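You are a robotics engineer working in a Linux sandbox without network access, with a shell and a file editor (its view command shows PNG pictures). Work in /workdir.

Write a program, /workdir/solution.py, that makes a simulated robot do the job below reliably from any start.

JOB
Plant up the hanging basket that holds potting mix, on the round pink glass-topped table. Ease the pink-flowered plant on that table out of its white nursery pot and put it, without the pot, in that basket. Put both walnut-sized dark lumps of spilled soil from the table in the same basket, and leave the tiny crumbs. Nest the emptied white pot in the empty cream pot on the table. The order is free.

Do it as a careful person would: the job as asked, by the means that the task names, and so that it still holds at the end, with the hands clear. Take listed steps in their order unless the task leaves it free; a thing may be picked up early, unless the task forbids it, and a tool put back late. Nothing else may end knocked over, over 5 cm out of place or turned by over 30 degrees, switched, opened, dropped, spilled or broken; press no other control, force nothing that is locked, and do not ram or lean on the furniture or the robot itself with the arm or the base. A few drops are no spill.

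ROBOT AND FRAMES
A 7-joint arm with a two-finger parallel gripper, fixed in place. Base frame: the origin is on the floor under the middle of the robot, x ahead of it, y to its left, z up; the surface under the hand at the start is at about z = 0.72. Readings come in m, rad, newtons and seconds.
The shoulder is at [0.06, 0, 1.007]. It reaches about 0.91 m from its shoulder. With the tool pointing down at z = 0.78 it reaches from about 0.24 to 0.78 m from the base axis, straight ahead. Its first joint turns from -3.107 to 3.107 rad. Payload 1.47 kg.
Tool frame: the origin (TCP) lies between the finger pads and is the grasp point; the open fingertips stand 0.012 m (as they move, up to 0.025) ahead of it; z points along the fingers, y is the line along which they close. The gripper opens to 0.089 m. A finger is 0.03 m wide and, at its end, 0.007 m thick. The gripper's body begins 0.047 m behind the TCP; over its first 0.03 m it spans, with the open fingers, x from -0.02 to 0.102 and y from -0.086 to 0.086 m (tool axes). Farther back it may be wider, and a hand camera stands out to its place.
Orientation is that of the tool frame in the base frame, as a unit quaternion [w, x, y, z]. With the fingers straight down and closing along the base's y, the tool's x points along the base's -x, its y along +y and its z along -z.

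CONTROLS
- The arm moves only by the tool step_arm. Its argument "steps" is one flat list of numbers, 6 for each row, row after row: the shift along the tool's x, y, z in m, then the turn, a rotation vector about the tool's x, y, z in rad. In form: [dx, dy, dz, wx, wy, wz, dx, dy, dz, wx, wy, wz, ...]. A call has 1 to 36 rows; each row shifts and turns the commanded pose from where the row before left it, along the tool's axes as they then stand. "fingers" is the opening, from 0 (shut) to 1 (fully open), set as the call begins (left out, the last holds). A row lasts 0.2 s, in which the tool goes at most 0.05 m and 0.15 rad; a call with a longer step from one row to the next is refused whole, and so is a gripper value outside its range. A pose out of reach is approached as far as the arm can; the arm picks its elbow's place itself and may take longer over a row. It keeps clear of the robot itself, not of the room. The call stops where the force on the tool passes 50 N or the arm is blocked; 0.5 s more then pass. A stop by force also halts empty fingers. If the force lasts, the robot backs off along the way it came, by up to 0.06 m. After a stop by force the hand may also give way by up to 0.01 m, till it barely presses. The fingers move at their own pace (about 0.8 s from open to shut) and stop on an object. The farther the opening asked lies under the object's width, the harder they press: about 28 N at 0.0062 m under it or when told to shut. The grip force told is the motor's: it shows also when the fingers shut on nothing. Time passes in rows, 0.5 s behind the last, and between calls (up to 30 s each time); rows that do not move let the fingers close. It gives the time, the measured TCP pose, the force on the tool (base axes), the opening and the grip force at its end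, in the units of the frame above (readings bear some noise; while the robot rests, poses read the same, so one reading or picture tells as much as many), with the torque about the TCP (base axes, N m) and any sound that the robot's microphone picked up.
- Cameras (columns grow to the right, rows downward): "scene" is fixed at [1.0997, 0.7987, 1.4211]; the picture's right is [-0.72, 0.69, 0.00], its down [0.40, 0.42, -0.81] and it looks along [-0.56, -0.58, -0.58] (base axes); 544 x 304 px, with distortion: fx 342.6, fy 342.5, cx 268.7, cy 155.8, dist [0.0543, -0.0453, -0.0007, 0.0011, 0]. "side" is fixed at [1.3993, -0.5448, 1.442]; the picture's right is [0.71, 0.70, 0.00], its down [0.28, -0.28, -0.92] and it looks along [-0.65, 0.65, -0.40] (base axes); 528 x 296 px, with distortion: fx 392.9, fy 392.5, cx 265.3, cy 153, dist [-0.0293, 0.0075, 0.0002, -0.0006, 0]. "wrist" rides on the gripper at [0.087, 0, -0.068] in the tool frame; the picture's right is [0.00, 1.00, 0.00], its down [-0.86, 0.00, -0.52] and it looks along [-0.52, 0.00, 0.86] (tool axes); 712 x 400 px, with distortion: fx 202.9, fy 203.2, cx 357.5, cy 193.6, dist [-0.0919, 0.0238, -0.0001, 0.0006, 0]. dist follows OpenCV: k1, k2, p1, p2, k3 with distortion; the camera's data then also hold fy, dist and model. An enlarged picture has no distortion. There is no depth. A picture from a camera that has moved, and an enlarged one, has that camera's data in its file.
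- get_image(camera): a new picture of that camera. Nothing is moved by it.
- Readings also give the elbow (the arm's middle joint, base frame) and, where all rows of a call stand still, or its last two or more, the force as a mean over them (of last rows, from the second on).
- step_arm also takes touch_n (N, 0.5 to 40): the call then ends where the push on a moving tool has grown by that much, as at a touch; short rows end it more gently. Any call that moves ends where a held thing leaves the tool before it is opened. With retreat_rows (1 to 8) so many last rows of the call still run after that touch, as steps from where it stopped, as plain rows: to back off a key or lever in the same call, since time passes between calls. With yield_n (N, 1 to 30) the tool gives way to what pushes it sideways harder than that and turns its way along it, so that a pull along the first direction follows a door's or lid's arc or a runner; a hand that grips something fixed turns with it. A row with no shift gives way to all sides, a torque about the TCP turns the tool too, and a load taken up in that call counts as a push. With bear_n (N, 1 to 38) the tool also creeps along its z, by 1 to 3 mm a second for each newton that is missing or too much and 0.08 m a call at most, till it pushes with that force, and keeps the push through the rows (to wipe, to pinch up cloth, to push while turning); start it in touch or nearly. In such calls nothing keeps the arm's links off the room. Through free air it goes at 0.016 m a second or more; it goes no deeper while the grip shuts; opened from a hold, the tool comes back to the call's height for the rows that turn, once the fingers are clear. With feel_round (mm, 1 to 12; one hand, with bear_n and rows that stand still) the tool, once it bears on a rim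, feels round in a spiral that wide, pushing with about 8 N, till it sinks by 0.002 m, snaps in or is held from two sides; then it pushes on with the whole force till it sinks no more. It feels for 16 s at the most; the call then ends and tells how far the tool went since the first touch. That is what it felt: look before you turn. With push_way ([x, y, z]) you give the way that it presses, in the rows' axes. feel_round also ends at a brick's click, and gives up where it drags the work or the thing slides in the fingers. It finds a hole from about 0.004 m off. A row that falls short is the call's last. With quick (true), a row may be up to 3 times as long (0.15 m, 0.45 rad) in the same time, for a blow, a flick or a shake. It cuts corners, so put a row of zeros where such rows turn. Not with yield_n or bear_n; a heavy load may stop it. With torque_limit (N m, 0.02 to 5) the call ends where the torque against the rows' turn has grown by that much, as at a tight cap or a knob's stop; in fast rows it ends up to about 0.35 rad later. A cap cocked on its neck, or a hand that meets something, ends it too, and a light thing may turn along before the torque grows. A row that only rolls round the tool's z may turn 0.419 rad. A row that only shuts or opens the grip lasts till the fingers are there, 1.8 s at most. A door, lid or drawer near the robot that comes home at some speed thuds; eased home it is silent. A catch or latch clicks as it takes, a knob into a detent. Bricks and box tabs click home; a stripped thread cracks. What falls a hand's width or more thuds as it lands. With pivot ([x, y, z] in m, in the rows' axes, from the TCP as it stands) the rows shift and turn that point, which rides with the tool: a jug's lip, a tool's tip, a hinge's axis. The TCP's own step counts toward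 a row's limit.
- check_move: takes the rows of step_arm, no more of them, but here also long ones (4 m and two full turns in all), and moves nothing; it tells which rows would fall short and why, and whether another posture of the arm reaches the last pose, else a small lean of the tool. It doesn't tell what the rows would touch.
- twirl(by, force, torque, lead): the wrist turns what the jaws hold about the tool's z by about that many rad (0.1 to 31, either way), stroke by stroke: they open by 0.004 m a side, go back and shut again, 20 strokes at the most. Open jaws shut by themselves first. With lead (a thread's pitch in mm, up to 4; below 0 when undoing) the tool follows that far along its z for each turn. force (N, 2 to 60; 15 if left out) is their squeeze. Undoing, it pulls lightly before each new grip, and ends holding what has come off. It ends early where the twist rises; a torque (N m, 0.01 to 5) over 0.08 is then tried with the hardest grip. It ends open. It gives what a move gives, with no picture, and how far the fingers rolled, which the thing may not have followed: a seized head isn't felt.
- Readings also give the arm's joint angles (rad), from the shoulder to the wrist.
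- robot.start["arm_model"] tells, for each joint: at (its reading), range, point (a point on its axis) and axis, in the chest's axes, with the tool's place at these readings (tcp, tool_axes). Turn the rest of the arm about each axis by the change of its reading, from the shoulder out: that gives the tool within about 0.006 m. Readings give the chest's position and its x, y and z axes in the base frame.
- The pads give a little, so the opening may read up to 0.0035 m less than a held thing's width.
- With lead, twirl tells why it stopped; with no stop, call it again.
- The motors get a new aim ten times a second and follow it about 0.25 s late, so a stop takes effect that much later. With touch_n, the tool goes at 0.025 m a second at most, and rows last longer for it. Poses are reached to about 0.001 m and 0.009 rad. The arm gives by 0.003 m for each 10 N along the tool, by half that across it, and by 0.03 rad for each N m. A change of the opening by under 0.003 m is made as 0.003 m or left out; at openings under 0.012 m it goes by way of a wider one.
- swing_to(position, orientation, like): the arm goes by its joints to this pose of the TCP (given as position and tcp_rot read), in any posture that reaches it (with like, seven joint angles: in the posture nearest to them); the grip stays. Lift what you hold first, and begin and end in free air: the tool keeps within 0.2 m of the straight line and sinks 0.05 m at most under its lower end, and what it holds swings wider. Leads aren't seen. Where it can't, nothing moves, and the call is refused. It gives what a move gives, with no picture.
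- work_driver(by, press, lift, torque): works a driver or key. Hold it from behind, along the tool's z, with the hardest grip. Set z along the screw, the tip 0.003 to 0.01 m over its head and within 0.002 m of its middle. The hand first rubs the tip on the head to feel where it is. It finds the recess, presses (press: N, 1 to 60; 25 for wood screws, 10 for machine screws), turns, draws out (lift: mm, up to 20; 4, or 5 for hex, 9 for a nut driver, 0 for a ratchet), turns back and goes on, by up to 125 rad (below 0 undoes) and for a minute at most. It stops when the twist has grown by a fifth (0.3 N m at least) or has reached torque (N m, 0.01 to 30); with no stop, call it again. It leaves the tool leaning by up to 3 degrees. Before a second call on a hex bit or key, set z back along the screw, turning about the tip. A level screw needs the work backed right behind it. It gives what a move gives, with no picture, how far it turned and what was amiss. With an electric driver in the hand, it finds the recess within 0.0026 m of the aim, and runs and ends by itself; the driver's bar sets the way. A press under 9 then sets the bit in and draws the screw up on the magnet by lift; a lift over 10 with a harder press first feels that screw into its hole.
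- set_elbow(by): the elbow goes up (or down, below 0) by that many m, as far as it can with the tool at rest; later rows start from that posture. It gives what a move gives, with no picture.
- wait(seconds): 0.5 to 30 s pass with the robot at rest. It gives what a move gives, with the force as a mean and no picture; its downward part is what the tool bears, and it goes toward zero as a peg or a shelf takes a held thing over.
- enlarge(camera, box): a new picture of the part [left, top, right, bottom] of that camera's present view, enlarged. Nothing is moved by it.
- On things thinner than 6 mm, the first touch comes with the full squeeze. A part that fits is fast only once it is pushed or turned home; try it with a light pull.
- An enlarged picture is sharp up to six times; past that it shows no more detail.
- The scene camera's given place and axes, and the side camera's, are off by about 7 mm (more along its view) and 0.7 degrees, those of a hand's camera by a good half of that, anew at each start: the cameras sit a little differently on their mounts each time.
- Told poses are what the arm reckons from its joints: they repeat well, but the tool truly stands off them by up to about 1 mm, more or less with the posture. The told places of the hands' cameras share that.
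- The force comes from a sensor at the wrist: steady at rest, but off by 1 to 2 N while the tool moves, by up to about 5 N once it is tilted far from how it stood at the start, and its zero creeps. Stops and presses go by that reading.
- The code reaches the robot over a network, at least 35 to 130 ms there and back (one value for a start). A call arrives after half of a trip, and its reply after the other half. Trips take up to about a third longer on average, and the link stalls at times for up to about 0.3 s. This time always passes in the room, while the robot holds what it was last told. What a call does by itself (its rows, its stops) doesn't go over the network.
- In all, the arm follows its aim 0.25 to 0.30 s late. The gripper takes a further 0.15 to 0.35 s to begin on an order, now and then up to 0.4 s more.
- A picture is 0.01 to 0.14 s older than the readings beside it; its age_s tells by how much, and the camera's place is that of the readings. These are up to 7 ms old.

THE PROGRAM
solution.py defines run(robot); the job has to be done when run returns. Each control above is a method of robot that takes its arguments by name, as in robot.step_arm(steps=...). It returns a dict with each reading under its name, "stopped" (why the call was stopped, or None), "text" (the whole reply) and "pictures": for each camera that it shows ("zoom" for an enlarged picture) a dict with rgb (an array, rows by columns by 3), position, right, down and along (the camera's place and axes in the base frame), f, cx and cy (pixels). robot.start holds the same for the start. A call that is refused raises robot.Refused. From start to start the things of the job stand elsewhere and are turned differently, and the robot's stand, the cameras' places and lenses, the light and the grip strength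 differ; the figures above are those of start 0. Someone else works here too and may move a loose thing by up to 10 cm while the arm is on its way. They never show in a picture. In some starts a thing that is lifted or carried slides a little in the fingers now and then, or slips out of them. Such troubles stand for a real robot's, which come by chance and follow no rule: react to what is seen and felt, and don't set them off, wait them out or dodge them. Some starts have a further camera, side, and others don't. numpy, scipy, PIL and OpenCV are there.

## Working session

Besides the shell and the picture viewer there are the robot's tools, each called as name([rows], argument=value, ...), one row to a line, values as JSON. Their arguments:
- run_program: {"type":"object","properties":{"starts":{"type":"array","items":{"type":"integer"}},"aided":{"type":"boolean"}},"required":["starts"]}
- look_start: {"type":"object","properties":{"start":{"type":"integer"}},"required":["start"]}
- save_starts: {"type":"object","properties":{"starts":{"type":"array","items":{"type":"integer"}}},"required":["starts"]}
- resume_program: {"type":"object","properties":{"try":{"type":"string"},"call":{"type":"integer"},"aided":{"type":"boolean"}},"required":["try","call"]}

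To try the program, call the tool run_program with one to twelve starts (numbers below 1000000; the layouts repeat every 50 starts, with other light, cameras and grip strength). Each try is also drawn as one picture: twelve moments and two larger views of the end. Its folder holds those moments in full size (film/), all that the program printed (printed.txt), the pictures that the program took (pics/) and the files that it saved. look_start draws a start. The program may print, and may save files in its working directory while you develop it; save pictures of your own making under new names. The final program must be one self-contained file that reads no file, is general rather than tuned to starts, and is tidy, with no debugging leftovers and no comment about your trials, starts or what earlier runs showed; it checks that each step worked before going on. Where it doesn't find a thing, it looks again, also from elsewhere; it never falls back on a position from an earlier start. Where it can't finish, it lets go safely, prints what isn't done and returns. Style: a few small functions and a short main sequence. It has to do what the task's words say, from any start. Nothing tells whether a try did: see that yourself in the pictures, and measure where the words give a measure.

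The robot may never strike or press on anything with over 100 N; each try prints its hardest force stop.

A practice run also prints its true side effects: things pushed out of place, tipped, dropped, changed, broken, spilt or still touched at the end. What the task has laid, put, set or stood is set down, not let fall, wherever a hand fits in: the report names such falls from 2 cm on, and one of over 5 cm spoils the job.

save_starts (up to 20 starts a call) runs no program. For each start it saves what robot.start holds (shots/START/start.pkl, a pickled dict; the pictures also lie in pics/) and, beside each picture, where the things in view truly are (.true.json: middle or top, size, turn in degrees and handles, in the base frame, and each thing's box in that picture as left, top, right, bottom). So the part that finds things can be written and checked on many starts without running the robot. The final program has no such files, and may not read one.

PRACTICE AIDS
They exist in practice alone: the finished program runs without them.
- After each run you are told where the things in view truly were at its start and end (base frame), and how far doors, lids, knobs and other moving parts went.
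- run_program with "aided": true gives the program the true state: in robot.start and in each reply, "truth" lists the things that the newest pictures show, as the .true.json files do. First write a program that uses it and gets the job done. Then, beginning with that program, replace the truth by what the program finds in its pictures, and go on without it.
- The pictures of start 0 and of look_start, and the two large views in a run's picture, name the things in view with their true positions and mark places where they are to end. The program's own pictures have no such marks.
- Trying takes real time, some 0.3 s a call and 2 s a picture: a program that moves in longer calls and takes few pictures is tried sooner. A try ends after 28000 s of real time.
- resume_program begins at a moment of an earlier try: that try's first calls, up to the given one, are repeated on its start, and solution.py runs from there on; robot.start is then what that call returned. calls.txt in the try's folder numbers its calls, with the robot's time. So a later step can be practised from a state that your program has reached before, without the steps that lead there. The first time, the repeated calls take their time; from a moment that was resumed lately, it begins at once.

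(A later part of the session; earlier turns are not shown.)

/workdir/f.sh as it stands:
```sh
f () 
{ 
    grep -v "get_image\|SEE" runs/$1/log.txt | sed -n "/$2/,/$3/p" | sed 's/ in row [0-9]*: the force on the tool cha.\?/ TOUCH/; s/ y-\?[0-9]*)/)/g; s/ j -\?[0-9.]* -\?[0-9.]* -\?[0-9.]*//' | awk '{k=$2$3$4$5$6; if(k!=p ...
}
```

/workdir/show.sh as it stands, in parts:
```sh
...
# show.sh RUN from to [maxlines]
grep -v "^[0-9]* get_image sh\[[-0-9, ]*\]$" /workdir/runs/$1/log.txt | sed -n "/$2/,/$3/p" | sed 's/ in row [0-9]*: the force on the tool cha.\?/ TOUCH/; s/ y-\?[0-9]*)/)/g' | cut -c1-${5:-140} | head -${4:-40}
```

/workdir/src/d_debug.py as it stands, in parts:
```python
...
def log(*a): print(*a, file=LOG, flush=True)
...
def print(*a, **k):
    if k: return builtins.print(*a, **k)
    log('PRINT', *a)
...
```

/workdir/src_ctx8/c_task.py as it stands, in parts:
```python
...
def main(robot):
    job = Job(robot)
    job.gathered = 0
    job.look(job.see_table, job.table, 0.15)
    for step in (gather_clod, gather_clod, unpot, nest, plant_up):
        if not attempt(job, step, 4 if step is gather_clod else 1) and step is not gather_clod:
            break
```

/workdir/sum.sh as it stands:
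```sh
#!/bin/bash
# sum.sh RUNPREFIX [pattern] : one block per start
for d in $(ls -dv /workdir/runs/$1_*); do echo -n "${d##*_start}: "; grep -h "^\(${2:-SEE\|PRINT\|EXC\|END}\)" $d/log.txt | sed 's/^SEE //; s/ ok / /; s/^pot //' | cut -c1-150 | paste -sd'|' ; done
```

run_program(starts=[14,15,16,17,18,19], aided=true)

```text
start 14: the program ran to its end; ended at 291 s after 203 calls; force stops 0; side effects: none; picture: runs/090_start14/film.png
truly, at the start (base frame, m): pink calibrachoa plant middle [0.378, 0.264, 0.776], turned -45.0 degrees; planted hanging basket middle [0.643, 0.485, 0.798], turned -35.0 degrees; soil clod middle [0.523, 0.216, 0.736], turned 147.0 degrees; soil clod middle [0.58, 0.115, 0.732], turned 89.0 degrees; pink calibrachoa nursery pot middle [0.378, 0.264, 0.781], turned -165.0 degrees; spare nursery pot middle [0.672, 0.163, 0.781], turned -45.0 degrees; pink calibrachoa shoots middle [0.438, 0.26, 0.904], turned to 0.1 degrees (shut 0.0, open -50.0); pink calibrachoa shoots middle [0.383, 0.202, 0.896], turned to 0.1 degrees (shut 0.0, open -50.0); pink calibrachoa shoots middle [0.376, 0.327, 0.901], turned to 0.2 degrees (shut 0.0, open -50.0); pink calibrachoa shoots middle [0.307, 0.273, 0.874], turned to 0.2 degrees (shut 0.0, open -50.0); plant label middle [0.382, 0.48, 0.89], turned 51.0 degrees; plant food jar lid middle [0.36, 0.499, 0.88], turned -39.0 degrees; plant food jar middle [0.36, 0.499, 0.803], turned -39.0 degrees; soil crumb middle [0.304, 0.411, 0.724], turned -45.0 degrees
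truly, at the end (base frame, m): pink calibrachoa plant middle [0.378, 0.264, 0.776], turned -45.0 degrees; planted hanging basket middle [0.646, 0.492, 0.798], turned -34.0 degrees; soil clod middle [0.505, 0.293, 0.736], turned 155.0 degrees; soil clod middle [0.57, 0.515, 0.796], turned -159.0 degrees; pink calibrachoa nursery pot middle [0.378, 0.264, 0.781], turned -165.0 degrees; spare nursery pot middle [0.681, 0.147, 0.781], turned -61.0 degrees; pink calibrachoa shoots middle [0.438, 0.26, 0.904], turned to 0.1 degrees (shut 0.0, open -50.0); pink calibrachoa shoots middle [0.383, 0.202, 0.896], turned to 0.1 degrees (shut 0.0, open -50.0); pink calibrachoa shoots middle [0.376, 0.327, 0.901], turned to 0.2 degrees (shut 0.0, open -50.0); pink calibrachoa shoots middle [0.307, 0.273, 0.874], turned to 0.2 degrees (shut 0.0, open -50.0); plant label middle [0.382, 0.48, 0.89], turned 51.0 degrees; plant food jar lid middle [0.36, 0.499, 0.88], turned -39.0 degrees; basket hanger cord middle [0.462, 0.498, 0.723]; plant food jar middle [0.36, 0.499, 0.803], turned -39.0 degrees
truly, parts that move: pink calibrachoa shoots turns from 0 (shut) to -50 (open) degrees: 0.1 at the start, 0.1 to 0.1 on the way, 0.1 at the end; pink calibrachoa shoots turns from 0 (shut) to -50 (open) degrees: 0.1 at the start, 0.1 to 0.1 on the way, 0.1 at the end; pink calibrachoa shoots turns from 0 (shut) to -50 (open) degrees: 0.2 at the start, 0.2 to 0.2 on the way, 0.2 at the end; pink calibrachoa shoots turns from 0 (shut) to -50 (open) degrees: 0.2 at the start, 0.2 to 0.2 on the way, 0.2 at the end; green begonia shoots turns from 0 (shut) to -50 (open) degrees: 0 at the start, 0 to 0 on the way, 0 at the end; green begonia shoots turns from 0 (shut) to -50 (open) degrees: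 0 at the start, 0 to 0 on the way, 0 at the end

start 15: the program ran to its end; ended at 257 s after 155 calls; force stops 0; side effects: label on jar on the floor; soil clod broken; spare pot was pushed out of place; label on jar was pushed out of place; soil crumb was pushed out of place; picture: runs/090_start15/film.png
truly, at the start (base frame, m): pink calibrachoa plant middle [0.413, 0.229, 0.776], turned -45.0 degrees; planted hanging basket middle [0.679, 0.45, 0.798], turned -35.0 degrees; soil clod middle [0.463, 0.059, 0.736], turned -144.0 degrees; soil clod middle [0.668, 0.093, 0.732], turned 101.0 degrees; pink calibrachoa nursery pot middle [0.413, 0.229, 0.781], turned -165.0 degrees; spare nursery pot middle [0.561, 0.154, 0.781], turned 48.0 degrees; pink calibrachoa shoots middle [0.419, 0.167, 0.896], turned to 0.1 degrees (shut 0.0, open -50.0); pink calibrachoa shoots middle [0.473, 0.225, 0.904], turned to 0.1 degrees (shut 0.0, open -50.0); pink calibrachoa shoots middle [0.343, 0.237, 0.874], turned to 0.2 degrees (shut 0.0, open -50.0); pink calibrachoa shoots middle [0.411, 0.292, 0.901], turned to 0.2 degrees (shut 0.0, open -50.0)
truly, at the end (base frame, m): pink calibrachoa plant middle [0.326, 0.378, 0.776], turned 2.0 degrees; planted hanging basket middle [0.679, 0.45, 0.798], turned -35.0 degrees; soil clod middle [0.601, 0.448, 0.812], turned -21.0 degrees; soil clod middle [0.598, 0.481, 0.797], turned 116.0 degrees; pink calibrachoa nursery pot middle [0.326, 0.378, 0.781], turned -113.0 degrees; spare nursery pot middle [0.705, 0.125, 0.781], turned 46.0 degrees; soil crumb middle [0.341, 0.239, 0.725], turned -45.0 degrees; soil crumb middle [0.322, 0.279, 0.724], turned -45.0 degrees; soil crumb middle [0.324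, 0.311, 0.724], turned -42.0 degrees; pink calibrachoa shoots middle [0.375, 0.34, 0.896], turned to -0.1 degrees (shut 0.0, open -50.0); soil crumb middle [0.307, 0.328, 0.725], turned 7.0 degrees; pink calibrachoa shoots middle [0.271, 0.332, 0.873], turned to 0.4 degrees (shut 0.0, open -50.0); pink calibrachoa shoots middle [0.359, 0.407, 0.913], turned to -11.5 degrees (shut 0.0, open -50.0); basket hanger cord middle [0.498, 0.462, 0.723]; plant food jar middle [0.382, 0.496, 0.811], turned -52.0 degrees; pink calibrachoa shoots middle [0.278, 0.42, 0.901], turned to 0.5 degrees (shut 0.0, open -50.0)
truly, parts that move: pink calibrachoa shoots turns from 0 (shut) to -50 (open) degrees: 0.1 at the start, 0.1 to 0.1 on the way, 0.1 at the end; pink calibrachoa shoots turns from 0 (shut) to -50 (open) degrees: 0.1 at the start, 0.1 to 0.1 on the way, 0.1 at the end; pink calibrachoa shoots turns from 0 (shut) to -50 (open) degrees: 0.2 at the start, 0.2 to 0.2 on the way, 0.2 at the end; pink calibrachoa shoots turns from 0 (shut) to -50 (open) degrees: 0.2 at the start, 0.2 to 0.2 on the way, 0.2 at the end; pink calibrachoa shoots turns from 0 (shut) to -50 (open) degrees: -0.2 at the start, -0.2 to -0.2 on the way, -0.2 at the end; pink calibrachoa shoots turns from 0 (shut) to -50 (open) degrees: 0.6 at the start, 0.6 to 0.6 on the way, 0.6 at the end; pink calibrachoa shoots turns from 0 (shut) to -50 (open) degrees: 0.3 at the start, 0.3 to 0.3 on the way, 0.3 at the end; pink calibrachoa shoots turns from 0 (shut) to -50 (open) degrees: 0.5 at the start, 0.5 to 0.5 on the way, 0.5 at the end

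start 16: the program ran to its end; ended at 361 s after 251 calls; force stops 0; side effects: none; picture: runs/090_start16/film.png
truly, at the start (base frame, m): pink calibrachoa plant middle [0.378, 0.264, 0.776], turned -45.0 degrees; planted hanging basket middle [0.643, 0.485, 0.798], turned -35.0 degrees; soil clod middle [0.424, 0.157, 0.736], turned 39.0 degrees; soil clod middle [0.522, 0.2, 0.732], turned -127.0 degrees; pink calibrachoa nursery pot middle [0.378, 0.264, 0.781], turned -165.0 degrees; spare nursery pot middle [0.672, 0.163, 0.781], turned -45.0 degrees; pink calibrachoa shoots middle [0.383, 0.202, 0.896], turned to 0.1 degrees (shut 0.0, open -50.0); pink calibrachoa shoots middle [0.438, 0.26, 0.904], turned to 0.1 degrees (shut 0.0, open -50.0); pink calibrachoa shoots middle [0.307, 0.273, 0.874], turned to 0.2 degrees (shut 0.0, open -50.0); pink calibrachoa shoots middle [0.376, 0.327, 0.901], turned to 0.2 degrees (shut 0.0, open -50.0)
truly, at the end (base frame, m): pink calibrachoa plant middle [0.378, 0.264, 0.776], turned -45.0 degrees; planted hanging basket middle [0.643, 0.485, 0.798], turned -35.0 degrees; soil clod middle [0.424, 0.157, 0.736], turned 39.0 degrees; soil clod middle [0.558, 0.502, 0.798], turned -123.0 degrees; pink calibrachoa nursery pot middle [0.378, 0.264, 0.781], turned -165.0 degrees; spare nursery pot middle [0.674, 0.163, 0.781], turned -45.0 degrees; pink calibrachoa shoots middle [0.383, 0.202, 0.896], turned to 0.1 degrees (shut 0.0, open -50.0); pink calibrachoa shoots middle [0.438, 0.26, 0.904], turned to 0.1 degrees (shut 0.0, open -50.0); pink calibrachoa shoots middle [0.307, 0.273, 0.874], turned to 0.2 degrees (shut 0.0, open -50.0); pink calibrachoa shoots middle [0.376, 0.327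, 0.901], turned to 0.2 degrees (shut 0.0, open -50.0); soil crumb middle [0.305, 0.274, 0.725], turned -45.0 degrees
truly, parts that move: pink calibrachoa shoots turns from 0 (shut) to -50 (open) degrees: 0.1 at the start, 0.1 to 0.1 on the way, 0.1 at the end; pink calibrachoa shoots turns from 0 (shut) to -50 (open) degrees: 0.1 at the start, 0.1 to 0.1 on the way, 0.1 at the end; pink calibrachoa shoots turns from 0 (shut) to -50 (open) degrees: 0.2 at the start, 0.2 to 0.2 on the way, 0.2 at the end; pink calibrachoa shoots turns from 0 (shut) to -50 (open) degrees: 0.2 at the start, 0.2 to 0.2 on the way, 0.2 at the end

start 17: the program ran to its end; ended at 367 s after 234 calls; force stops 0; side effects: none; picture: runs/090_start17/film.png
truly, at the start (base frame, m): pink calibrachoa plant middle [0.378, 0.193, 0.776], turned -45.0 degrees; planted hanging basket middle [0.643, 0.415, 0.798], turned -35.0 degrees; soil clod middle [0.441, 0.006, 0.737], turned -32.0 degrees; soil clod middle [0.531, 0.05, 0.732], turned 91.0 degrees; pink calibrachoa nursery pot middle [0.378, 0.193, 0.781], turned -165.0 degrees; spare nursery pot middle [0.672, 0.092, 0.781], turned -45.0 degrees; pink calibrachoa shoots middle [0.383, 0.132, 0.896], turned to 0.1 degrees (shut 0.0, open -50.0); pink calibrachoa shoots middle [0.438, 0.189, 0.904], turned to 0.1 degrees (shut 0.0, open -50.0); pink calibrachoa shoots middle [0.307, 0.202, 0.874], turned to 0.2 degrees (shut 0.0, open -50.0); pink calibrachoa shoots middle [0.376, 0.256, 0.901], turned to 0.2 degrees (shut 0.0, open -50.0)
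truly, at the end (base frame, m): pink calibrachoa plant middle [0.67, 0.495, 0.842], turned -25.0 degrees; planted hanging basket middle [0.647, 0.413, 0.798], turned -33.0 degrees; soil clod middle [0.568, 0.424, 0.796], turned 32.0 degrees; soil clod middle [0.567, 0.397, 0.814], turned 176.0 degrees; pink calibrachoa nursery pot middle [0.671, 0.093, 0.818], turned 172.0 degrees; spare nursery pot middle [0.671, 0.093, 0.781], turned -44.0 degrees; pink calibrachoa shoots middle [0.633, 0.536, 0.949], turned to -0.3 degrees (shut 0.0, open -50.0); plant label middle [0.382, 0.409, 0.89], turned 51.0 degrees; plant food jar lid middle [0.36, 0.428, 0.88], turned -39.0 degrees; pink calibrachoa shoots middle [0.733, 0.508, 0.96], turned to -0.6 degrees (shut 0.0, open -50.0); pink calibrachoa shoots middle [0.678, 0.61, 0.921], turned to -1.0 degrees (shut 0.0, open -50.0); plant food jar middle [0.36, 0.428, 0.803], turned -39.0 degrees; pink calibrachoa shoots middle [0.75, 0.572, 0.932], turned to -9.3 degrees (shut 0.0, open -50.0); basket hanger cord middle [0.462, 0.427, 0.723]; basket hanger hook middle [0.445, 0.509, 0.723], turned 15.0 degrees; soil crumb middle [0.337, 0.266, 0.725], turned -58.0 degrees
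truly, parts that move: pink calibrachoa shoots turns from 0 (shut) to -50 (open) degrees: 0.1 at the start, 0.1 to 0.1 on the way, 0.1 at the end; pink calibrachoa shoots turns from 0 (shut) to -50 (open) degrees: 0.1 at the start, 0.1 to 0.1 on the way, 0.1 at the end; pink calibrachoa shoots turns from 0 (shut) to -50 (open) degrees: 0.2 at the start, 0.2 to 0.2 on the way, 0.2 at the end; pink calibrachoa shoots turns from 0 (shut) to -50 (open) degrees: 0.2 at the start, 0.2 to 0.2 on the way, 0.2 at the end; pink calibrachoa shoots turns from 0 (shut) to -50 (open) degrees: 0.4 at the start, 0.4 to 0.4 on the way, 0.4 at the end; pink calibrachoa shoots turns from 0 (shut) to -50 (open) degrees: -0.3 at the start, -7.5 to -0.3 on the way, -7.5 at the end; pink calibrachoa shoots turns from 0 (shut) to -50 (open) degrees: 0.2 at the start, 0.2 to 0.2 on the way, 0.2 at the end; pink calibrachoa shoots turns from 0 (shut) to -50 (open) degrees: 0.3 at the start, 0.3 to 0.3 on the way, 0.3 at the end

start 18: the program ran to its end; ended at 411 s after 239 calls; force stops 0; side effects: none; picture: runs/090_start18/film.png
truly, at the start (base frame, m): pink calibrachoa plant middle [0.378, 0.193, 0.776], turned -45.0 degrees; planted hanging basket middle [0.643, 0.415, 0.798], turned -35.0 degrees; soil clod middle [0.382, 0.036, 0.737], turned 28.0 degrees; soil clod middle [0.484, 0.034, 0.732], turned 70.0 degrees; pink calibrachoa nursery pot middle [0.378, 0.193, 0.781], turned -165.0 degrees; spare nursery pot middle [0.672, 0.092, 0.781], turned -45.0 degrees; pink calibrachoa shoots middle [0.383, 0.132, 0.896], turned to 0.1 degrees (shut 0.0, open -50.0); pink calibrachoa shoots middle [0.438, 0.189, 0.904], turned to 0.1 degrees (shut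 0.0, open -50.0); pink calibrachoa shoots middle [0.376, 0.256, 0.901], turned to 0.2 degrees (shut 0.0, open -50.0); pink calibrachoa shoots middle [0.307, 0.202, 0.874], turned to 0.2 degrees (shut 0.0, open -50.0); plant label middle [0.382, 0.409, 0.89], turned 51.0 degrees; plant food jar lid middle [0.36, 0.428, 0.88], turned -39.0 degrees
truly, at the end (base frame, m): pink calibrachoa plant middle [0.661, 0.492, 0.838], turned -31.0 degrees; planted hanging basket middle [0.649, 0.419, 0.798], turned -33.0 degrees; soil clod middle [0.577, 0.413, 0.812], turned 165.0 degrees; soil clod middle [0.568, 0.439, 0.8], turned 120.0 degrees; pink calibrachoa nursery pot middle [0.671, 0.087, 0.818], turned -163.0 degrees; spare nursery pot middle [0.67, 0.088, 0.781], turned -44.0 degrees; pink calibrachoa shoots middle [0.608, 0.537, 0.936], turned to -0.6 degrees (shut 0.0, open -50.0); plant label middle [0.382, 0.409, 0.89], turned 51.0 degrees; plant food jar lid middle [0.36, 0.428, 0.88], turned -39.0 degrees; pink calibrachoa shoots middle [0.701, 0.498, 0.966], turned to -0.7 degrees (shut 0.0, open -50.0); pink calibrachoa shoots middle [0.667, 0.602, 0.926], turned to -6.2 degrees (shut 0.0, open -50.0); pink calibrachoa shoots middle [0.729, 0.56, 0.943], turned to -9.1 degrees (shut 0.0, open -50.0); plant food jar middle [0.36, 0.428, 0.803], turned -39.0 degrees; basket hanger cord middle [0.462, 0.427, 0.723]; basket hanger hook middle [0.445, 0.509, 0.723], turned 15.0 degrees; soil crumb middle [0.3, 0.307, 0.725], turned -45.0 degrees
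truly, parts that move: pink calibrachoa shoots turns from 0 (shut) to -50 (open) degrees: 0.1 at the start, 0.1 to 0.1 on the way, 0.1 at the end; pink calibrachoa shoots turns from 0 (shut) to -50 (open) degrees: 0.1 at the start, 0.1 to 0.1 on the way, 0.1 at the end; pink calibrachoa shoots turns from 0 (shut) to -50 (open) degrees: 0.2 at the start, 0.2 to 0.2 on the way, 0.2 at the end; pink calibrachoa shoots turns from 0 (shut) to -50 (open) degrees: 0.2 at the start, 0.2 to 0.2 on the way, 0.2 at the end; pink calibrachoa shoots turns from 0 (shut) to -50 (open) degrees: 0.7 at the start, 0.7 to 0.7 on the way, 0.7 at the end; pink calibrachoa shoots turns from 0 (shut) to -50 (open) degrees: 0.2 at the start, 0.2 to 0.2 on the way, 0.2 at the end; pink calibrachoa shoots turns from 0 (shut) to -50 (open) degrees: 0.3 at the start, 0.3 to 0.3 on the way, 0.3 at the end; pink calibrachoa shoots turns from 0 (shut) to -50 (open) degrees: 0.2 at the start, 0.2 to 0.2 on the way, 0.2 at the end

start 19: the program ran to its end; ended at 400 s after 247 calls; force stops 0; side effects: something was spilt; picture: runs/090_start19/film.png
truly, at the start (base frame, m): pink calibrachoa plant middle [0.378, 0.193, 0.776], turned -45.0 degrees; planted hanging basket middle [0.643, 0.415, 0.798], turned -35.0 degrees; soil clod middle [0.516, 0.083, 0.736], turned -102.0 degrees; soil clod middle [0.588, 0.04, 0.732], turned 88.0 degrees; pink calibrachoa nursery pot middle [0.378, 0.193, 0.781], turned -165.0 degrees; spare nursery pot middle [0.672, 0.092, 0.781], turned -45.0 degrees; pink calibrachoa shoots middle [0.383, 0.132, 0.896], turned to 0.1 degrees (shut 0.0, open -50.0); pink calibrachoa shoots middle [0.438, 0.189, 0.904], turned to 0.1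 degrees (shut 0.0, open -50.0); pink calibrachoa shoots middle [0.307, 0.202, 0.874], turned to 0.2 degrees (shut 0.0, open -50.0); pink calibrachoa shoots middle [0.376, 0.256, 0.901], turned to 0.2 degrees (shut 0.0, open -50.0)
truly, at the end (base frame, m): pink calibrachoa plant middle [0.667, 0.482, 0.835], turned -28.0 degrees; planted hanging basket middle [0.644, 0.429, 0.798], turned -42.0 degrees; soil clod middle [0.563, 0.437, 0.813], turned -23.0 degrees; soil clod middle [0.583, 0.46, 0.798], turned 152.0 degrees; pink calibrachoa nursery pot middle [0.67, 0.089, 0.817], turned 158.0 degrees; spare nursery pot middle [0.67, 0.09, 0.781], turned -47.0 degrees; pink calibrachoa shoots middle [0.621, 0.514, 0.941], turned to 0.8 degrees (shut 0.0, open -50.0); plant label middle [0.382, 0.409, 0.89], turned 51.0 degrees; plant food jar lid middle [0.36, 0.428, 0.88], turned -39.0 degrees; pink calibrachoa shoots middle [0.72, 0.48, 0.958], turned to -0.7 degrees (shut 0.0, open -50.0); pink calibrachoa shoots middle [0.677, 0.584, 0.932], turned to -6.6 degrees (shut 0.0, open -50.0); pink calibrachoa shoots middle [0.742, 0.545, 0.939], turned to -9.6 degrees (shut 0.0, open -50.0); plant food jar middle [0.36, 0.428, 0.803], turned -39.0 degrees; basket hanger cord middle [0.462, 0.427, 0.723]; basket hanger hook middle [0.445, 0.509, 0.723], turned 15.0 degrees; soil crumb middle [0.352, 0.257, 0.725], turned -51.0 degrees
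truly, parts that move: pink calibrachoa shoots turns from 0 (shut) to -50 (open) degrees: 0.1 at the start, 0.1 to 0.3 on the way, 0.3 at the end; pink calibrachoa shoots turns from 0 (shut) to -50 (open) degrees: 0.1 at the start, 0.1 to 0.1 on the way, 0.1 at the end; pink calibrachoa shoots turns from 0 (shut) to -50 (open) degrees: 0.2 at the start, 0.2 to 0.2 on the way, 0.2 at the end; pink calibrachoa shoots turns from 0 (shut) to -50 (open) degrees: 0.2 at the start, 0.2 to 0.2 on the way, 0.2 at the end; pink calibrachoa shoots turns from 0 (shut) to -50 (open) degrees: -8.8 at the start, -8.8 to -8.8 on the way, -8.8 at the end; pink calibrachoa shoots turns from 0 (shut) to -50 (open) degrees: 0.2 at the start, 0.2 to 0.2 on the way, 0.2 at the end; pink calibrachoa shoots turns from 0 (shut) to -50 (open) degrees: 0.2 at the start, 0.2 to 0.2 on the way, 0.2 at the end; pink calibrachoa shoots turns from 0 (shut) to -50 (open) degrees: 0.2 at the start, 0.2 to 0.2 on the way, 0.2 at the end
```

```bash
cd /workdir; ./sum.sh 090 | sed 's/clods ([^|]*|/c|/g; s/gather_clod: //g' | cut -c1-900
```

```text
14: white(-2 -0) 0.33 0.20 0.31 0.47 0.14|cream(4 -3) 0.77|table T(544 336) B(1 8) ahead 58|c|cl41 40x45 a-18|g32.3:33.6/2|g29.8:33.2/5|c|cl49 47x51 a-8|PRINT the lump is no longer there|c|cl49 47x51 a-6|PRINT the arm fell short|c|cl49 47x52 a-4|PRINT the arm fell short|c|cl49 47x51 a-4|PRINT the arm fell short|c|cl49 47x51 a-5|PRINT the arm fell short|c|cl49 47x51 a-5|PRINT the arm fell short|c|cl49 47x50 a-4|PRINT the arm fell short|c|cl49 48x51 a-3|PRINT the lump is no longer there|PRINT not done: gather_clod|END tilt 0 [-0. -0.  1.]
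15: white(1 -3) 0.44 0.28 0.31 0.46 0.12|cream(1 -3) 0.45|table T(576 304) B(1 2) ahead 55|c|cl41 39x44 a-4|g34.0:35.2/10|g31.5:34.0/8|c|cl49 46x52 a-6|g34.5:36.4/9|clods NO |cream(1 -1) 0.66|cream(2 0) 0.44|cream(2 -1) 0.64|white(2 -1) 0.49 0.09|white(2 -1) 0.49|white(6 -5) 0.56|PRINT unpot: missed the pot|white(2 -4) 0.51 0.03|white(2 -1) 0.37|white(6 -6) 0.44|PRINT unpot: missed the pot|PRINT not done: unpot|END tilt 0 [-0. -0.  1.]
16: white(-1 -2) 0.38 0.25 0.30 0.46 0.14|cream(3 -4) 0.79|table T(540 336) B(2 4) ahead 55|c|cl41 40x44 a7|g35.0:36.4/2|g32.5:36.1/6|PRINT it slipped out of the fingers|c|cl41 32x41 a-3|g24.8:26.0/2|PRINT missed the lump|c|cl41 31x41 a-6|g24.8:26.0/2|PRINT missed the lump|c|cl41 31x42 a-4|PRINT missed the lump|c|cl41 29x42 a-17|g24.4:26.3/3|c|cl49 47x52 a49|PRINT the lump is no longer there|c|cl49 47x52 a47|PRINT the lump is no longer there|c|cl49 46x54 a50|PRINT the lump is no longer there|c|cl49 47x53 a45|PRINT the lump is no longer there|PRINT not done: gather_clod|END tilt 0 [0. 0. 1.]
17: white(2 -3) 0.38 0.32 0.31 0.46 0.11|cream(0 -2) 0.77|table T(540 268) B(1 2) ahead 55|c|cl41 39x43 a-5|PRINT missed the lump|c|cl49 46x50 a-13|g34.0:38.4/10|c|cl41 39x43 a-9|g34.2:36.0/4|clods NO |cream(1 0) 0.65|white(0 3) 0.44 0.04|white(2 1) 0.43|white(3 -1) 0.42|white(-0 -1) 0.44|cream(-0 1) 0.70|white(1 -2) 0.38|ball (1 -2 1) daz -3 tilt 69 branch 100/32 0.46|g79.8:80.2/2|g76.6:80.2/15|planted  0.89 0.31|END tilt 36 [0.27 0.52 0.81]
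18: white(2 -6) 0.37 0.28 0.31 0.46 0.10|cream(1 -5) 0.80|table T(540 268) B(-3 -1) ahead 56|c|cl41 38x42 a-6|g34.0:37.1/6|c|cl49 46x48 a-18|g34.4:37.4/6|clods NO |cream(0 -5) 0.63|white(-0 4) 0.52 0.04|white(-2 4) 0.53|white(-1 -2) 0.45|PRINT unpot: the plant is no longer there|white(-1 2) 0.49 0.08|white(-3 4) 0.50|white(-1 -2) 0.46|white(2 -6) 0.47|cream(-0 -5) 0.67|white(3 -7) 0.34|ball (2 -5 1) daz -3 tilt 69 branch 105/24 0.39|g79.8:81.1/17|PRINT plant_up: it slipped out of the fingers|ball (2 -4 2) daz -2 tilt 71 branch 40/16 0.86 0.37|g79.8:85.4/18|planted  0.87 0.34|END tilt 31 [0.16 0.48 0.86]
19: white(3 -4) 0.36 0.29 0.31 0.46 0.11|cream(1 -6) 0.80|table T(544 264) B(2 -1) ahead 56|c|cl41 39x43 a-12|g34.4:35.2/3|g31.9:34.4/8|c|cl49 45x52 a-15|g34.4:37.6/12|PRINT it slipped out of the fingers|c|cl49 45x52 a-14|g34.1:38.4/13|clods NO |cream(1 -5) 0.57|white(4 -5) 0.46 0.11|white(-0 4) 0.38|white(1 -0) 0.38|white(1 -4) 0.42|cream(1 -4) 0.59|white(3 -5) 0.31|ball (4 -3 1) daz -0 tilt 69 branch 50/22 0.42|g79.8:85.6/22|PRINT plant_up: it slipped out of the fingers|ball (3 -4 1) daz -2 tilt 69 branch 110/41 0.84 0.60|g79.8:83.2/16|planted  0.90 0.33|END tilt 28 [0.23 0.42 0.88]
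```

```bash
cd /workdir; grep -v "get_image\|SEE" runs/090_start14/log.txt | sed -n '/PHASE grasp_clod/,$p' | head -62 | cut -c1-210 | sed 's/out of reach, approached as far as the arm can=//' | awk '{k=$2$3$4$5$6; if(k!=p||NF>11)print; p=k}'
```

```text
PHASE grasp_clod
17 (639 16 1070) F0,0,0 w88.8/0 j 0.0 0.0 -1.9 
18 (639 13 1070) F0,-0,-0 w88.8/0 j 0.0 0.0 -1.9 
19 (640 13 1070) F0,0,0 w88.8/0 j 0.0 0.0 -1.9 
22 (562 99 1070) F0,-0,0 w88.8/0 j 0.3 -0.1 2.2 
23 (563 97 947) F1,-0,0 w62.0/0 j 0.3 -0.1 2.2 
24 (572 114 808) F0,-0,0 w62.0/0 j 0.3 -0.1 2.1 
25 (572 114 807) F0,-0,0 w62.0/0 j 0.3 -0.1 2.1 
27 (580 113 793) F0,-0,0 w62.0/0 j 0.3 -0.1 2.1 
28 (583 118 749) F0,-0,0 w62.0/0 j 0.2 -0.0 2.1 
29 (583 118 750) F0,-0,0 w34.8/0 j 0.2 -0.0 2.1 
30 (583 118 750) F0,0,0 w52.8/0 j 0.2 -0.0 2.1 
31 (583 118 750) F0,-0,0 w33.6/2 j 0.2 -0.0 2.1 
32 (583 118 750) F0,-0,0 w50.0/0 j 0.2 -0.0 2.1 
33 (583 118 750) F0,-0,0 w33.2/5 j 0.2 -0.0 2.1 
PHASE carry_clod
34 (584 117 755) F0,-0,-0 w33.2/6 j 0.2 -0.0 2.1  cl41(581 114 738 t0 y87)
35 (560 162 925) F0,-0,-0 w33.2/6 j 0.4 -0.1 2.3  cl41(558 159 908 t0 y87)
36 (558 291 930) F0,-0,0 w33.2/6 j 0.6 -0.0 2.6  cl41(554 285 914 t8 y87)
37 (552 530 881) F-0,-1,0 w32.8/5 j 0.9 0.1 1.4  cl41(564 527 869 t32 y-164)
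38 (552 530 832) F-0,-1,1 w32.8/6 j 0.9 0.1 1.5 in row 14: the force on the tool cha cl41(564 527 821 t32 y-164)
39 (552 531 834) F-0,-1,0 w32.8/5 j 0.9 0.1 1.5 
40 (552 530 830) F-0,-1,1 w32.8/5 j 0.9 0.1 1.5 in row 3: the force on the tool chan
42 (552 530 831) F-1,-2,1 w42.8/0 j 0.9 0.1 1.5  cl41(570 514 798 t21 y-163)
43 (554 530 929) F-0,-1,1 w43.2/0 j 0.9 0.1 1.4 
44 (476 457 1071) F-0,-1,1 w43.2/0 j 0.8 0.2 1.4 
45 (600 196 1069) F-0,-0,0 w43.2/0 j 0.4 -0.1 1.5 
46 (600 197 1070) F-0,-0,0 w88.8/0 j 0.4 -0.1 1.5 
47 (600 197 1070) F0,-0,-0 w88.8/0 j 0.4 -0.1 1.5 
49 (444 448 1070) F0,-0,0 w88.8/0 j 0.8 0.1 -1.4 
50 (444 448 1069) F0,-0,0 w88.8/0 j 0.8 0.1 -1.4 
PHASE grasp_clod
53 (595 135 1070) F0,-0,0 w88.8/0 j 0.2 0.0 -1.9 
54 (595 133 1069) F0,-0,0 w88.8/0 j 0.2 0.0 -1.9 
58 (569 131 1070) F1,0,-0 w88.8/0 j 0.1 -0.0 1.1 
59 (569 131 920) F1,0,0 w62.0/0 j 0.1 -0.0 0.9 
60 (531 194 800) F1,-0,0 w62.0/0 j 0.1 0.1 0.9  cl49(520 228 736 t0 y149)
61 (531 194 801) F0,-0,-0 w62.0/0 j 0.1 0.1 0.9  cl49(505 293 736 t0 y155)
PRINT gather_clod: the lump is no longer there
PHASE stand_clear
63 (568 130 920) F0,0,0 w62.0/0 j 0.0 0.0 0.9 
64 (568 130 1069) F0,0,-1 w62.0/0 j 0.0 0.0 1.1 
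65 (600 197 1070) F0,-0,-0 w62.0/0 j 0.3 0.0 1.5 
66 (600 197 1070) F0,-0,0 w88.8/0 j 0.3 0.0 1.5 
67 (600 197 1070) F-0,-0,0 w88.8/0 j 0.3 0.0 1.5 
69 (444 448 1070) F0,-0,0 w88.8/0 j 0.8 0.1 -1.4 
70 (444 449 1070) F0,-0,-0 w88.8/0 j 0.8 0.1 -1.4 
71 (444 449 1070) F0,-0,0 w88.8/0 j 0.8 0.1 -1.4 
PHASE grasp_clod
73 (588 235 1070) F-0,-0,0 w88.8/0 j 0.5 -0.0 -1.9 
74 (588 237 1070) F0,-0,0 w88.8/0 j 0.5 -0.0 -1.9 
75 (588 236 1070) F0,-0,0 w88.8/0 j 0.5 -0.0 -1.9 
78 (579 230 1070) F0,0,-0 w88.8/0 j 0.2 0.0 1.0 
79 (579 230 920) F0,0,-1 w62.0/0 j 0.2 -0.0 0.8 
80 (539 269 825) F-0,-18,36 w64.0/4 j 0.3 0.0 0.8  cr(668 162 780 t3 y-48)
PRINT gather_clod: the arm fell short
PHASE stand_clear
81 (540 269 824) F0,-0,0 w62.0/0 j 0.3 0.0 0.7 in row 2: the force on the tool chan cr(675 162 780 t0 y-50)
82 (540 267 824) F-2,-4,2 w76.0/0 j 0.3 0.0 0.7  cr(676 159 780 t1 y-50)
```

```bash
cd /workdir; . f.sh; f 090_start17 "PHASE grasp_clod" "PHASE stand_clear" 22 | tail -15; echo; grep -v get_image runs/090_start15/log.txt | sed -n '/PHASE grasp_potted/,/PHASE stand_clear/p' | head -19 | cut -c1-130; echo;  f 090_start16 "PHASE carry_clod" "PHASE grasp_clod" 6
```

```text
25 (531 48 807) F0,0,0 w61.9/0 
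27 (533 46 792) F-0,0,-0 w61.9/0  cl41(516 100 732 t0)
28 (532 48 746) F0,0,0 w61.9/0  cl41(512 112 732 t0)
29 (532 47 746) F0,0,0 w34.0/0 
30 (532 47 746) F-0,0,0 w52.0/0 
31 (532 47 746) F-0,0,0 w32.0/0 
32 (532 47 746) F0,0,0 w49.0/0 
33 (532 47 746) F-0,0,0 w28.9/0 
34 (532 47 746) F0,0,0 w46.9/0 
35 (532 47 746) F-0,0,-0 w26.9/0 
36 (532 47 746) F0,0,0 w43.9/0 
37 (532 47 746) F-0,0,0 w24.1/0 
38 (532 47 746) F-0,0,0 w42.2/0 
PRINT gather_clod: missed the lump
PHASE stand_clear

PHASE grasp_potted
121 (540 120 1070) F-0,-0,0 w88.8/0 j 0.1 0.1 -2.0 
122 (541 121 1048) F-0,-0,0 w0.0/23 j 0.1 0.1 -2.0 
123 (516 151 788) F0,-0,0 w0.0/23 j -0.1 0.0 -1.7 
124 (515 151 788) F0,-0,0 w0.0/23 j -0.1 0.0 -1.7 
SEE pot ok white(2 -1) 0.49
126 (467 210 758) F0,-1,0 w0.0/23 j -0.1 0.2 -2.6 
127 (467 210 758) F-0,-0,0 w0.0/23 j -0.1 0.2 -2.6 
SEE pot ok white(6 -5) 0.56
129 (467 210 758) F0,-0,0 w88.8/0 j -0.1 0.2 -2.6 
130 (442 240 759) F-0,-0,0 w88.8/0 j -0.1 0.2 -2.7  pl(392 299 776 t0 y8) pot(394 298 781 t0 y-114)
131 (419 268 757) F1,-1,1 w88.8/0 j -0.0 0.2 -2.7  pl(368 327 776 t0 y8) pot(370 325 781 t0 y-114) jar(391 468 803 t0 y-43) lab(41
132 (418 268 758) F1,-1,0 w78.0/0 j -0.0 0.2 -2.7 
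PRINT unpot: missed the pot
PHASE stand_clear
PHASE grasp_potted
143 (493 176 1070) F0,-0,-0 w88.8/0 j 0.3 0.1 -1.9 
144 (493 175 1049) F0,-0,0 w0.0/21 j 0.3 0.1 -1.9 
145 (467 207 788) F-0,-0,0 w0.0/23 j 0.1 -0.1 -1.8 

PHASE carry_clod
32 (521 202 756) F-0,0,-0 w36.1/7  cl41(522 200 738 t0)
33 (522 202 786) F-0,0,-0 w32.8/0 in row 5: the held thing left the to cl41(545 205 737 t77)
PRINT gather_clod: it slipped out of the fingers
PHASE stand_clear
35 (532 146 914) F-0,0,-0 w32.8/0 
```

```bash
cd /workdir; . f.sh; for s in 17 18 19; do echo == $s; f 090_start$s "PHASE grasp_ball" "xxx" 70 | grep -v "^[0-9]* ([0-9]* [0-9]* 10[67].)" | cut -c1-120 | head -$((s==17?30:16)); done
```

```text
== 17
PHASE grasp_ball
198 (358 38 860) F-0,1,-0 w88.7/0 
199 (358 38 860) F-1,0,-1 w88.7/0 
201 (373 58 799) F-1,0,-0 w88.7/0  cl49(566 428 797 t93)
202 (415 116 782) F-1,0,-1 w88.7/0  pl(411 120 770 t69) sh[-26]
203 (415 116 782) F-2,1,-1 w80.2/2  pl(415 119 769 t70) sh[-24, -14]
204 (415 116 783) F-1,0,-0 w80.2/15  sh[-24, -14]
205 (415 116 783) F-1,-0,0 w80.2/15  sh[-24, -14]
PHASE bed_in
206 (416 116 878) F-1,0,-4 w80.2/14  pl(417 121 878 t44) bk(647 413 798 t0) cl49(569 423 797 t93) cl41(566 398
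207 (416 117 969) F-1,1,-4 w80.2/15  pl(415 122 968 t45)
208 (661 490 970) F-1,1,-4 w80.2/15  pl(660 496 969 t45)
209 (666 498 913) F-1,0,-4 w80.2/14  pl(665 504 912 t52)
210 (666 498 914) F-1,1,-4 w80.2/15 
211 (666 499 863) F-0,1,-3 w80.2/15 TOUCHpl(666 505 861 t51)
212 (666 499 863) F-1,1,-3 w80.2/15 
213 (666 499 860) F0,1,-2 w80.2/15 TOUCH pl(666 505 858 t50)
214 (666 499 860) F-0,1,-2 w80.2/15 
215 (666 498 855) F-0,0,-1 w80.2/15  pl(665 504 853 t47)
216 (666 498 851) F1,1,0 w80.2/15  pl(666 505 849 t45)
217 (666 496 847) F2,0,2 w80.2/14  pl(665 503 844 t42) sh[-12]
218 (665 496 846) F2,-1,2 w80.2/15  sh[-12]
219 (663 494 846) F2,-0,2 w80.2/15  cl41(565 398 814 t18)
220 (664 492 845) F1,-1,1 w80.2/15  pl(663 499 843 t38) cl41(565 397 815 t22)
221 (663 492 845) F-0,0,0 w88.7/0  pl(667 497 843 t37)
222 (653 454 848) F-0,2,-0 w88.7/0 
223 (643 414 870) F-0,1,-1 w88.7/0  pl(670 495 842 t36)
224 (638 395 914) F-1,1,-2 w88.7/0  cl41(566 397 814 t25)
225 (630 366 976) F-1,1,-0 w88.7/0 
226 (622 338 1095) F-0,1,-1 w88.7/0 
== 18
PHASE grasp_ball
185 (349 43 859) F0,0,1 w88.5/0  sh[-12]
186 (350 43 859) F0,0,0 w88.5/0  sh[-12]
188 (363 64 799) F0,1,0 w88.5/0  pl(394 114 769 t71) sh[-16]
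189 (401 122 784) F-1,-5,4 w88.9/1  pl(410 129 762 t80) cl49(570 416 811 t35) cl41(564 445 798 t33) sh[-45, -3
190 (402 122 785) F0,-4,6 w81.1/17  pl(405 131 763 t79) sh[-42, -32, -13]
PHASE bed_in
191 (401 124 805) F0,0,0 w84.2/3 in row 4: the held thing left the to pl(401 128 769 t71) sh[-16, -16]
192 (401 124 805) F-0,0,0 w79.6/0  sh[-16, -16]
PRINT plant_up: it slipped out of the fingers
PHASE stand_clear
193 (371 77 934) F0,1,-0 w79.6/0  pl(405 125 769 t71) sh[-16]
PHASE grasp_ball
204 (403 24 837) F-0,0,-0 w88.9/0  sh[-16]
205 (403 24 837) F-0,0,0 w88.9/0  sh[-16]
207 (390 66 790) F-1,0,0 w88.9/0  sh[-16]
== 19
PHASE grasp_ball
194 (401 43 840) F-0,0,1 w88.8/0  sh[-11]
195 (401 43 841) F-0,0,1 w88.8/0  sh[-11]
197 (396 86 791) F-0,-0,0 w88.8/0  sh[-11]
198 (435 142 780) F-6,-4,1 w88.8/0  sh[-22, -13]
199 (435 143 782) F-5,-4,2 w85.6/22  pl(421 138 769 t70) sh[-23, -13]
PHASE bed_in
200 (438 144 859) F-0,0,-0 w79.6/0 in row 13: the held thing left the t pl(404 143 770 t68) sh[-14]
201 (438 144 859) F-0,0,0 w79.6/0  sh[-14]
PRINT plant_up: it slipped out of the fingers
PHASE stand_clear
202 (403 22 919) F-1,0,0 w79.6/0  sh[-14]
PHASE grasp_ball
213 (357 77 859) F-0,1,0 w88.8/0  sh[-14]
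214 (357 77 859) F-1,0,0 w88.8/0  sh[-14]
216 (374 97 799) F-1,0,0 w88.8/0  sh[-14]
```

```bash
cd /workdir; grep -n "pl(\|cr(\|PHASE" runs/090_start15/log.txt | sed 's/ j -\?[0-9.]* -\?[0-9.]* -\?[0-9.]*//' | head -24 | cut -c1-170; echo; for r in runs/0[6-9]*; do grep -B1 -h "no longer there\|missed the lump" $r/log.txt 2>/dev/null | head -0; done; python3 - <<'E'
import glob,re
for f in sorted(glob.glob('/workdir/runs/0[6-9]*/log.txt')):
    last={}
    for l in open(f):
        m=re.match(r'\d+ \((-?\d+) (-?\d+) (\d+)\).* w([\d.]+)/(\d+)',l)
        for k,x,y,z,t,yw in re.findall(r'(cl41|cl49|pl|cr)\((-?\d+) (-?\d+) (\d+) t(\d+) y(-?\d+)\)',l):
            p=(int(x),int(y),int(z),int(yw))
            if k in last and m and int(m[5])<1 and abs(p[2]-last[k][2])<2 and p[2]<785 and int(t)<3 and ((p[0]-last[k][0])**2+(p[1]-last[k][1])**2)**.5>9: print(f.split('/')[3],k,last[k],p,'tcp',m[1],m[2],m[3])
            last[k]=p
E
```

```text
2:1 (622 162 1070) F-0,-0,0 w88.8/0  pl(413 229 776 t0 y-45) bk(679 450 798 t0 y-35) cl49(463 59 736 t0 y-144) cl41(668 93 732 t0 y101) pot(413 229 781 t0 y-165) cr(561 1
18:PHASE grasp_clod
34:PHASE carry_clod
53:PHASE grasp_clod
66:PHASE carry_clod
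69:66 (589 258 930) F0,-0,-0 w36.4/6  pl(418 270 776 t0 y11) cl49(584 252 918 t16 y-146) pot(418 268 781 t0 y-114)
92:PHASE pinch_pot
102:100 (706 75 847) F0,-0,-0 w4.8/26  cr(705 125 788 t1 y46)
103:101 (706 75 840) F0,-0,0 w4.8/26 in row 4: the force on the tool chan cr(705 126 782 t0 y46)
121:PHASE grasp_potted
131:130 (442 240 759) F-0,-0,0 w88.8/0  pl(392 299 776 t0 y8) pot(394 298 781 t0 y-114)
132:131 (419 268 757) F1,-1,1 w88.8/0  pl(368 327 776 t0 y8) pot(370 325 781 t0 y-114) jar(391 468 803 t0 y-43) lab(415 452 890 t90 y54)
135:PHASE stand_clear
145:PHASE grasp_potted
155:152 (394 297 758) F0,-2,0 w88.8/0  pl(345 357 776 t0 y5) pot(347 355 781 t0 y-116) jar(381 485 808 t8 y-48) lab(398 477 898 t97 y51)
156:153 (369 328 760) F1,-2,1 w88.8/0  pl(319 382 779 t5 y8) pot(322 381 784 t5 y-113) jar(366 503 813 t22 y-46) sh[-12] heard=thud, thud
159:PHASE stand_clear
160:155 (456 222 788) F-0,-0,0 w77.6/0  pl(326 378 776 t0 y2) pot(326 378 781 t0 y-113) jar(382 496 811 t11 y-52) sh[-11]

063_start1 pl (378, 264, 776, -45) (357, 261, 776, -67) tcp 509 142 802
064_start3 cl41 (469, 71, 732, 162) (439, 62, 732, 161) tcp 469 71 805
071_start5 cr (672, 92, 781, -45) (681, 124, 781, -44) tcp 539 -44 868
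071_start6 cl49 (515, 168, 736, 152) (566, 191, 736, 153) tcp 540 153 800
071_start6 cr (707, 128, 781, -45) (724, 141, 781, -44) tcp 540 153 800
072_start5 cl41 (532, 86, 732, 43) (539, 99, 732, 43) tcp 532 78 807
072_start5 cl41 (557, 136, 732, 44) (562, 145, 732, 44) tcp 532 59 945
072_start7 cl41 (451, 91, 732, -70) (445, 98, 732, -70) tcp 454 82 806
077_start5 cr (672, 92, 781, -45) (673, 76, 781, -40) tcp 564 138 745
077_start5 cr (673, 76, 781, -40) (672, 44, 781, -34) tcp 562 136 745
078_start5 cr (672, 92, 781, -45) (671, 49, 781, -36) tcp 562 140 746
079_start5 cr (672, 92, 781, -45) (673, 80, 781, -43) tcp 561 140 747
079_start5 cr (674, 70, 781, -41) (675, 61, 781, -39) tcp 563 119 747
079_start5 cr (675, 61, 781, -39) (677, 49, 781, -36) tcp 570 102 747
090_start14 cl49 (523, 216, 736, 147) (520, 228, 736, 149) tcp 531 194 800
090_start14 cl49 (520, 228, 736, 149) (505, 293, 736, 155) tcp 531 194 801
090_start15 pl (418, 270, 776, 11) (392, 299, 776, 8) tcp 442 240 759
090_start15 pl (392, 299, 776, 8) (368, 327, 776, 8) tcp 419 268 757
090_start15 pl (368, 327, 776, 8) (345, 357, 776, 5) tcp 394 297 758
090_start17 cl41 (531, 50, 732, 91) (516, 100, 732, 92) tcp 533 46 792
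090_start17 cl41 (516, 100, 732, 92) (512, 112, 732, 93) tcp 532 48 746
```

```bash
cd /workdir; for f in runs/0[4-9]*/log.txt; do grep -B2 -H "left the to" $f | grep -v "SEQ\|PHASE" | tail -3 | sed 's/runs.//; s/.log.txt//; s/ j -\?[0-9.]* -\?[0-9.]* -\?[0-9.]*//; s/: the held thing left the to/ LEFT/; s/ y-\?[0-9]*)/)/g' | tail -2 | cut -c1-120; done 2>/dev/null | grep -v "^07[3-9]\|^08[345]" | head -50
```

```text
040_start0-grip 0.0148 -> [0.393 0.132 0.757] F [-2.5, -2.3, -0.3] T [-0.02, -0.02, -0.02] w 0.0151 1.1  | pl [0.457, 0.
040_start0:grip 0.0117 -> [0.392 0.132 0.756] F [-0.5, -0.6, -0.4] T [0.03, 0.06, 0.01] w 0.0121 0.5 in row 1 LEFTol; th
042_start0-      out 0.004 b 23 [-0.3   0.6  -0.25  2.17  1.03  1.48 -2.87]
042_start0:poses -> [0.429 0.011 0.774] F [1.1, 2.1, -0.4] T [-0.17, 0.1, 0.1] w 0.0877 0.1 in row 5 LEFTol; th | pl [0.
048_start0-      inhand [22. -1. 21.] [-0.13  0.48 -0.43  2.4   1.29  1.61 -2.88]
048_start0:go -> [0.426 0.03  0.931] F [1.9, 2.7, -0.4] T [0.0, 0.02, 0.02] w 0.0664 0.1 in row 6 LEFTol; th | pl [0.493
064_start1:37 (516 112 886) F0,-0,-0 w31.5/0 j7 1.2 in row 6 LEFT cl41(520 -212 100 t162)
064_start1:SETBACK stopped in row 6 LEFTol; the commanded pose is now the measured one
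064_start4:15 (585 87 750) F0,-0,0 w40.6/0 j7 2.4 in row 2 LEFT
064_start4:SETBACK stopped in row 2 LEFTol; the commanded pose is now the measured one
064_start5-    raise Setback(reply["stopped"])
064_start5:<run_path>.Setback: stopped in row 10 LEFTol; the commanded pose is now the measured one
069_start4-    raise Setback(reply["stopped"])
069_start4:<run_path>.Setback: stopped in row 7 LEFTol; the commanded pose is now the measured one
070_start4-    raise Setback(reply["stopped"])
070_start4:<run_path>.Setback: stopped in row 8 LEFTol; the commanded pose is now the measured one
071_start5:27 (578 6 748) F0,0,-0 w50.4/0 j7 2.0 in row 1 LEFT stopped in row 1=the held thing left the tool; the comman
071_start5:SETBACK stopped in row 1 LEFTol; the commanded pose is now the measured one
072_start5-155 (410 112 780) F-0,1,0 w88.8/0  pl(401 104 770 t70) sh[-19, -12]
072_start5:156 (411 112 780) F-0,-0,1 w88.8/1 in row 1 LEFT pl(399 107 769 t70) sh[-17, -12]
072_start6:56 (535 182 786) F0,-0,0 w40.5/0 in row 4 LEFT cl49(532 177 736 t0)
072_start6:SETBACK stopped in row 4 LEFTol; the commanded pose is now the measured one
072_start7:74 (402 146 753) F-0,0,0 w38.8/0 in row 2 LEFT
072_start7:SETBACK stopped in row 2 LEFTol; the commanded pose is now the measured one
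082_start8-70 (536 149 749) F-0,0,0 w54.0/0 
082_start8:71 (536 149 749) F-0,-0,0 w43.9/0 in row 1 LEFT
082_start9-43 (498 82 746) F0,-0,0 w59.5/0 
082_start9:44 (497 82 746) F0,0,0 w39.7/0 in row 1 LEFT
090_start16-32 (521 202 756) F-0,0,-0 w36.1/7  cl41(522 200 738 t0)
090_start16:33 (522 202 786) F-0,0,-0 w32.8/0 in row 5 LEFT cl41(545 205 737 t77)
090_start18-SEE g79.8:81.1/17
090_start18:191 (401 124 805) F0,0,0 w84.2/3 in row 4 LEFT pl(401 128 769 t71) sh[-16, -16]
090_start19-64 (520 79 756) F-0,0,-0 w37.6/12  cl49(518 83 741 t1)
090_start19:65 (520 78 786) F-0,0,1 w34.8/0 in row 5 LEFT cl49(538 76 744 t48)
```

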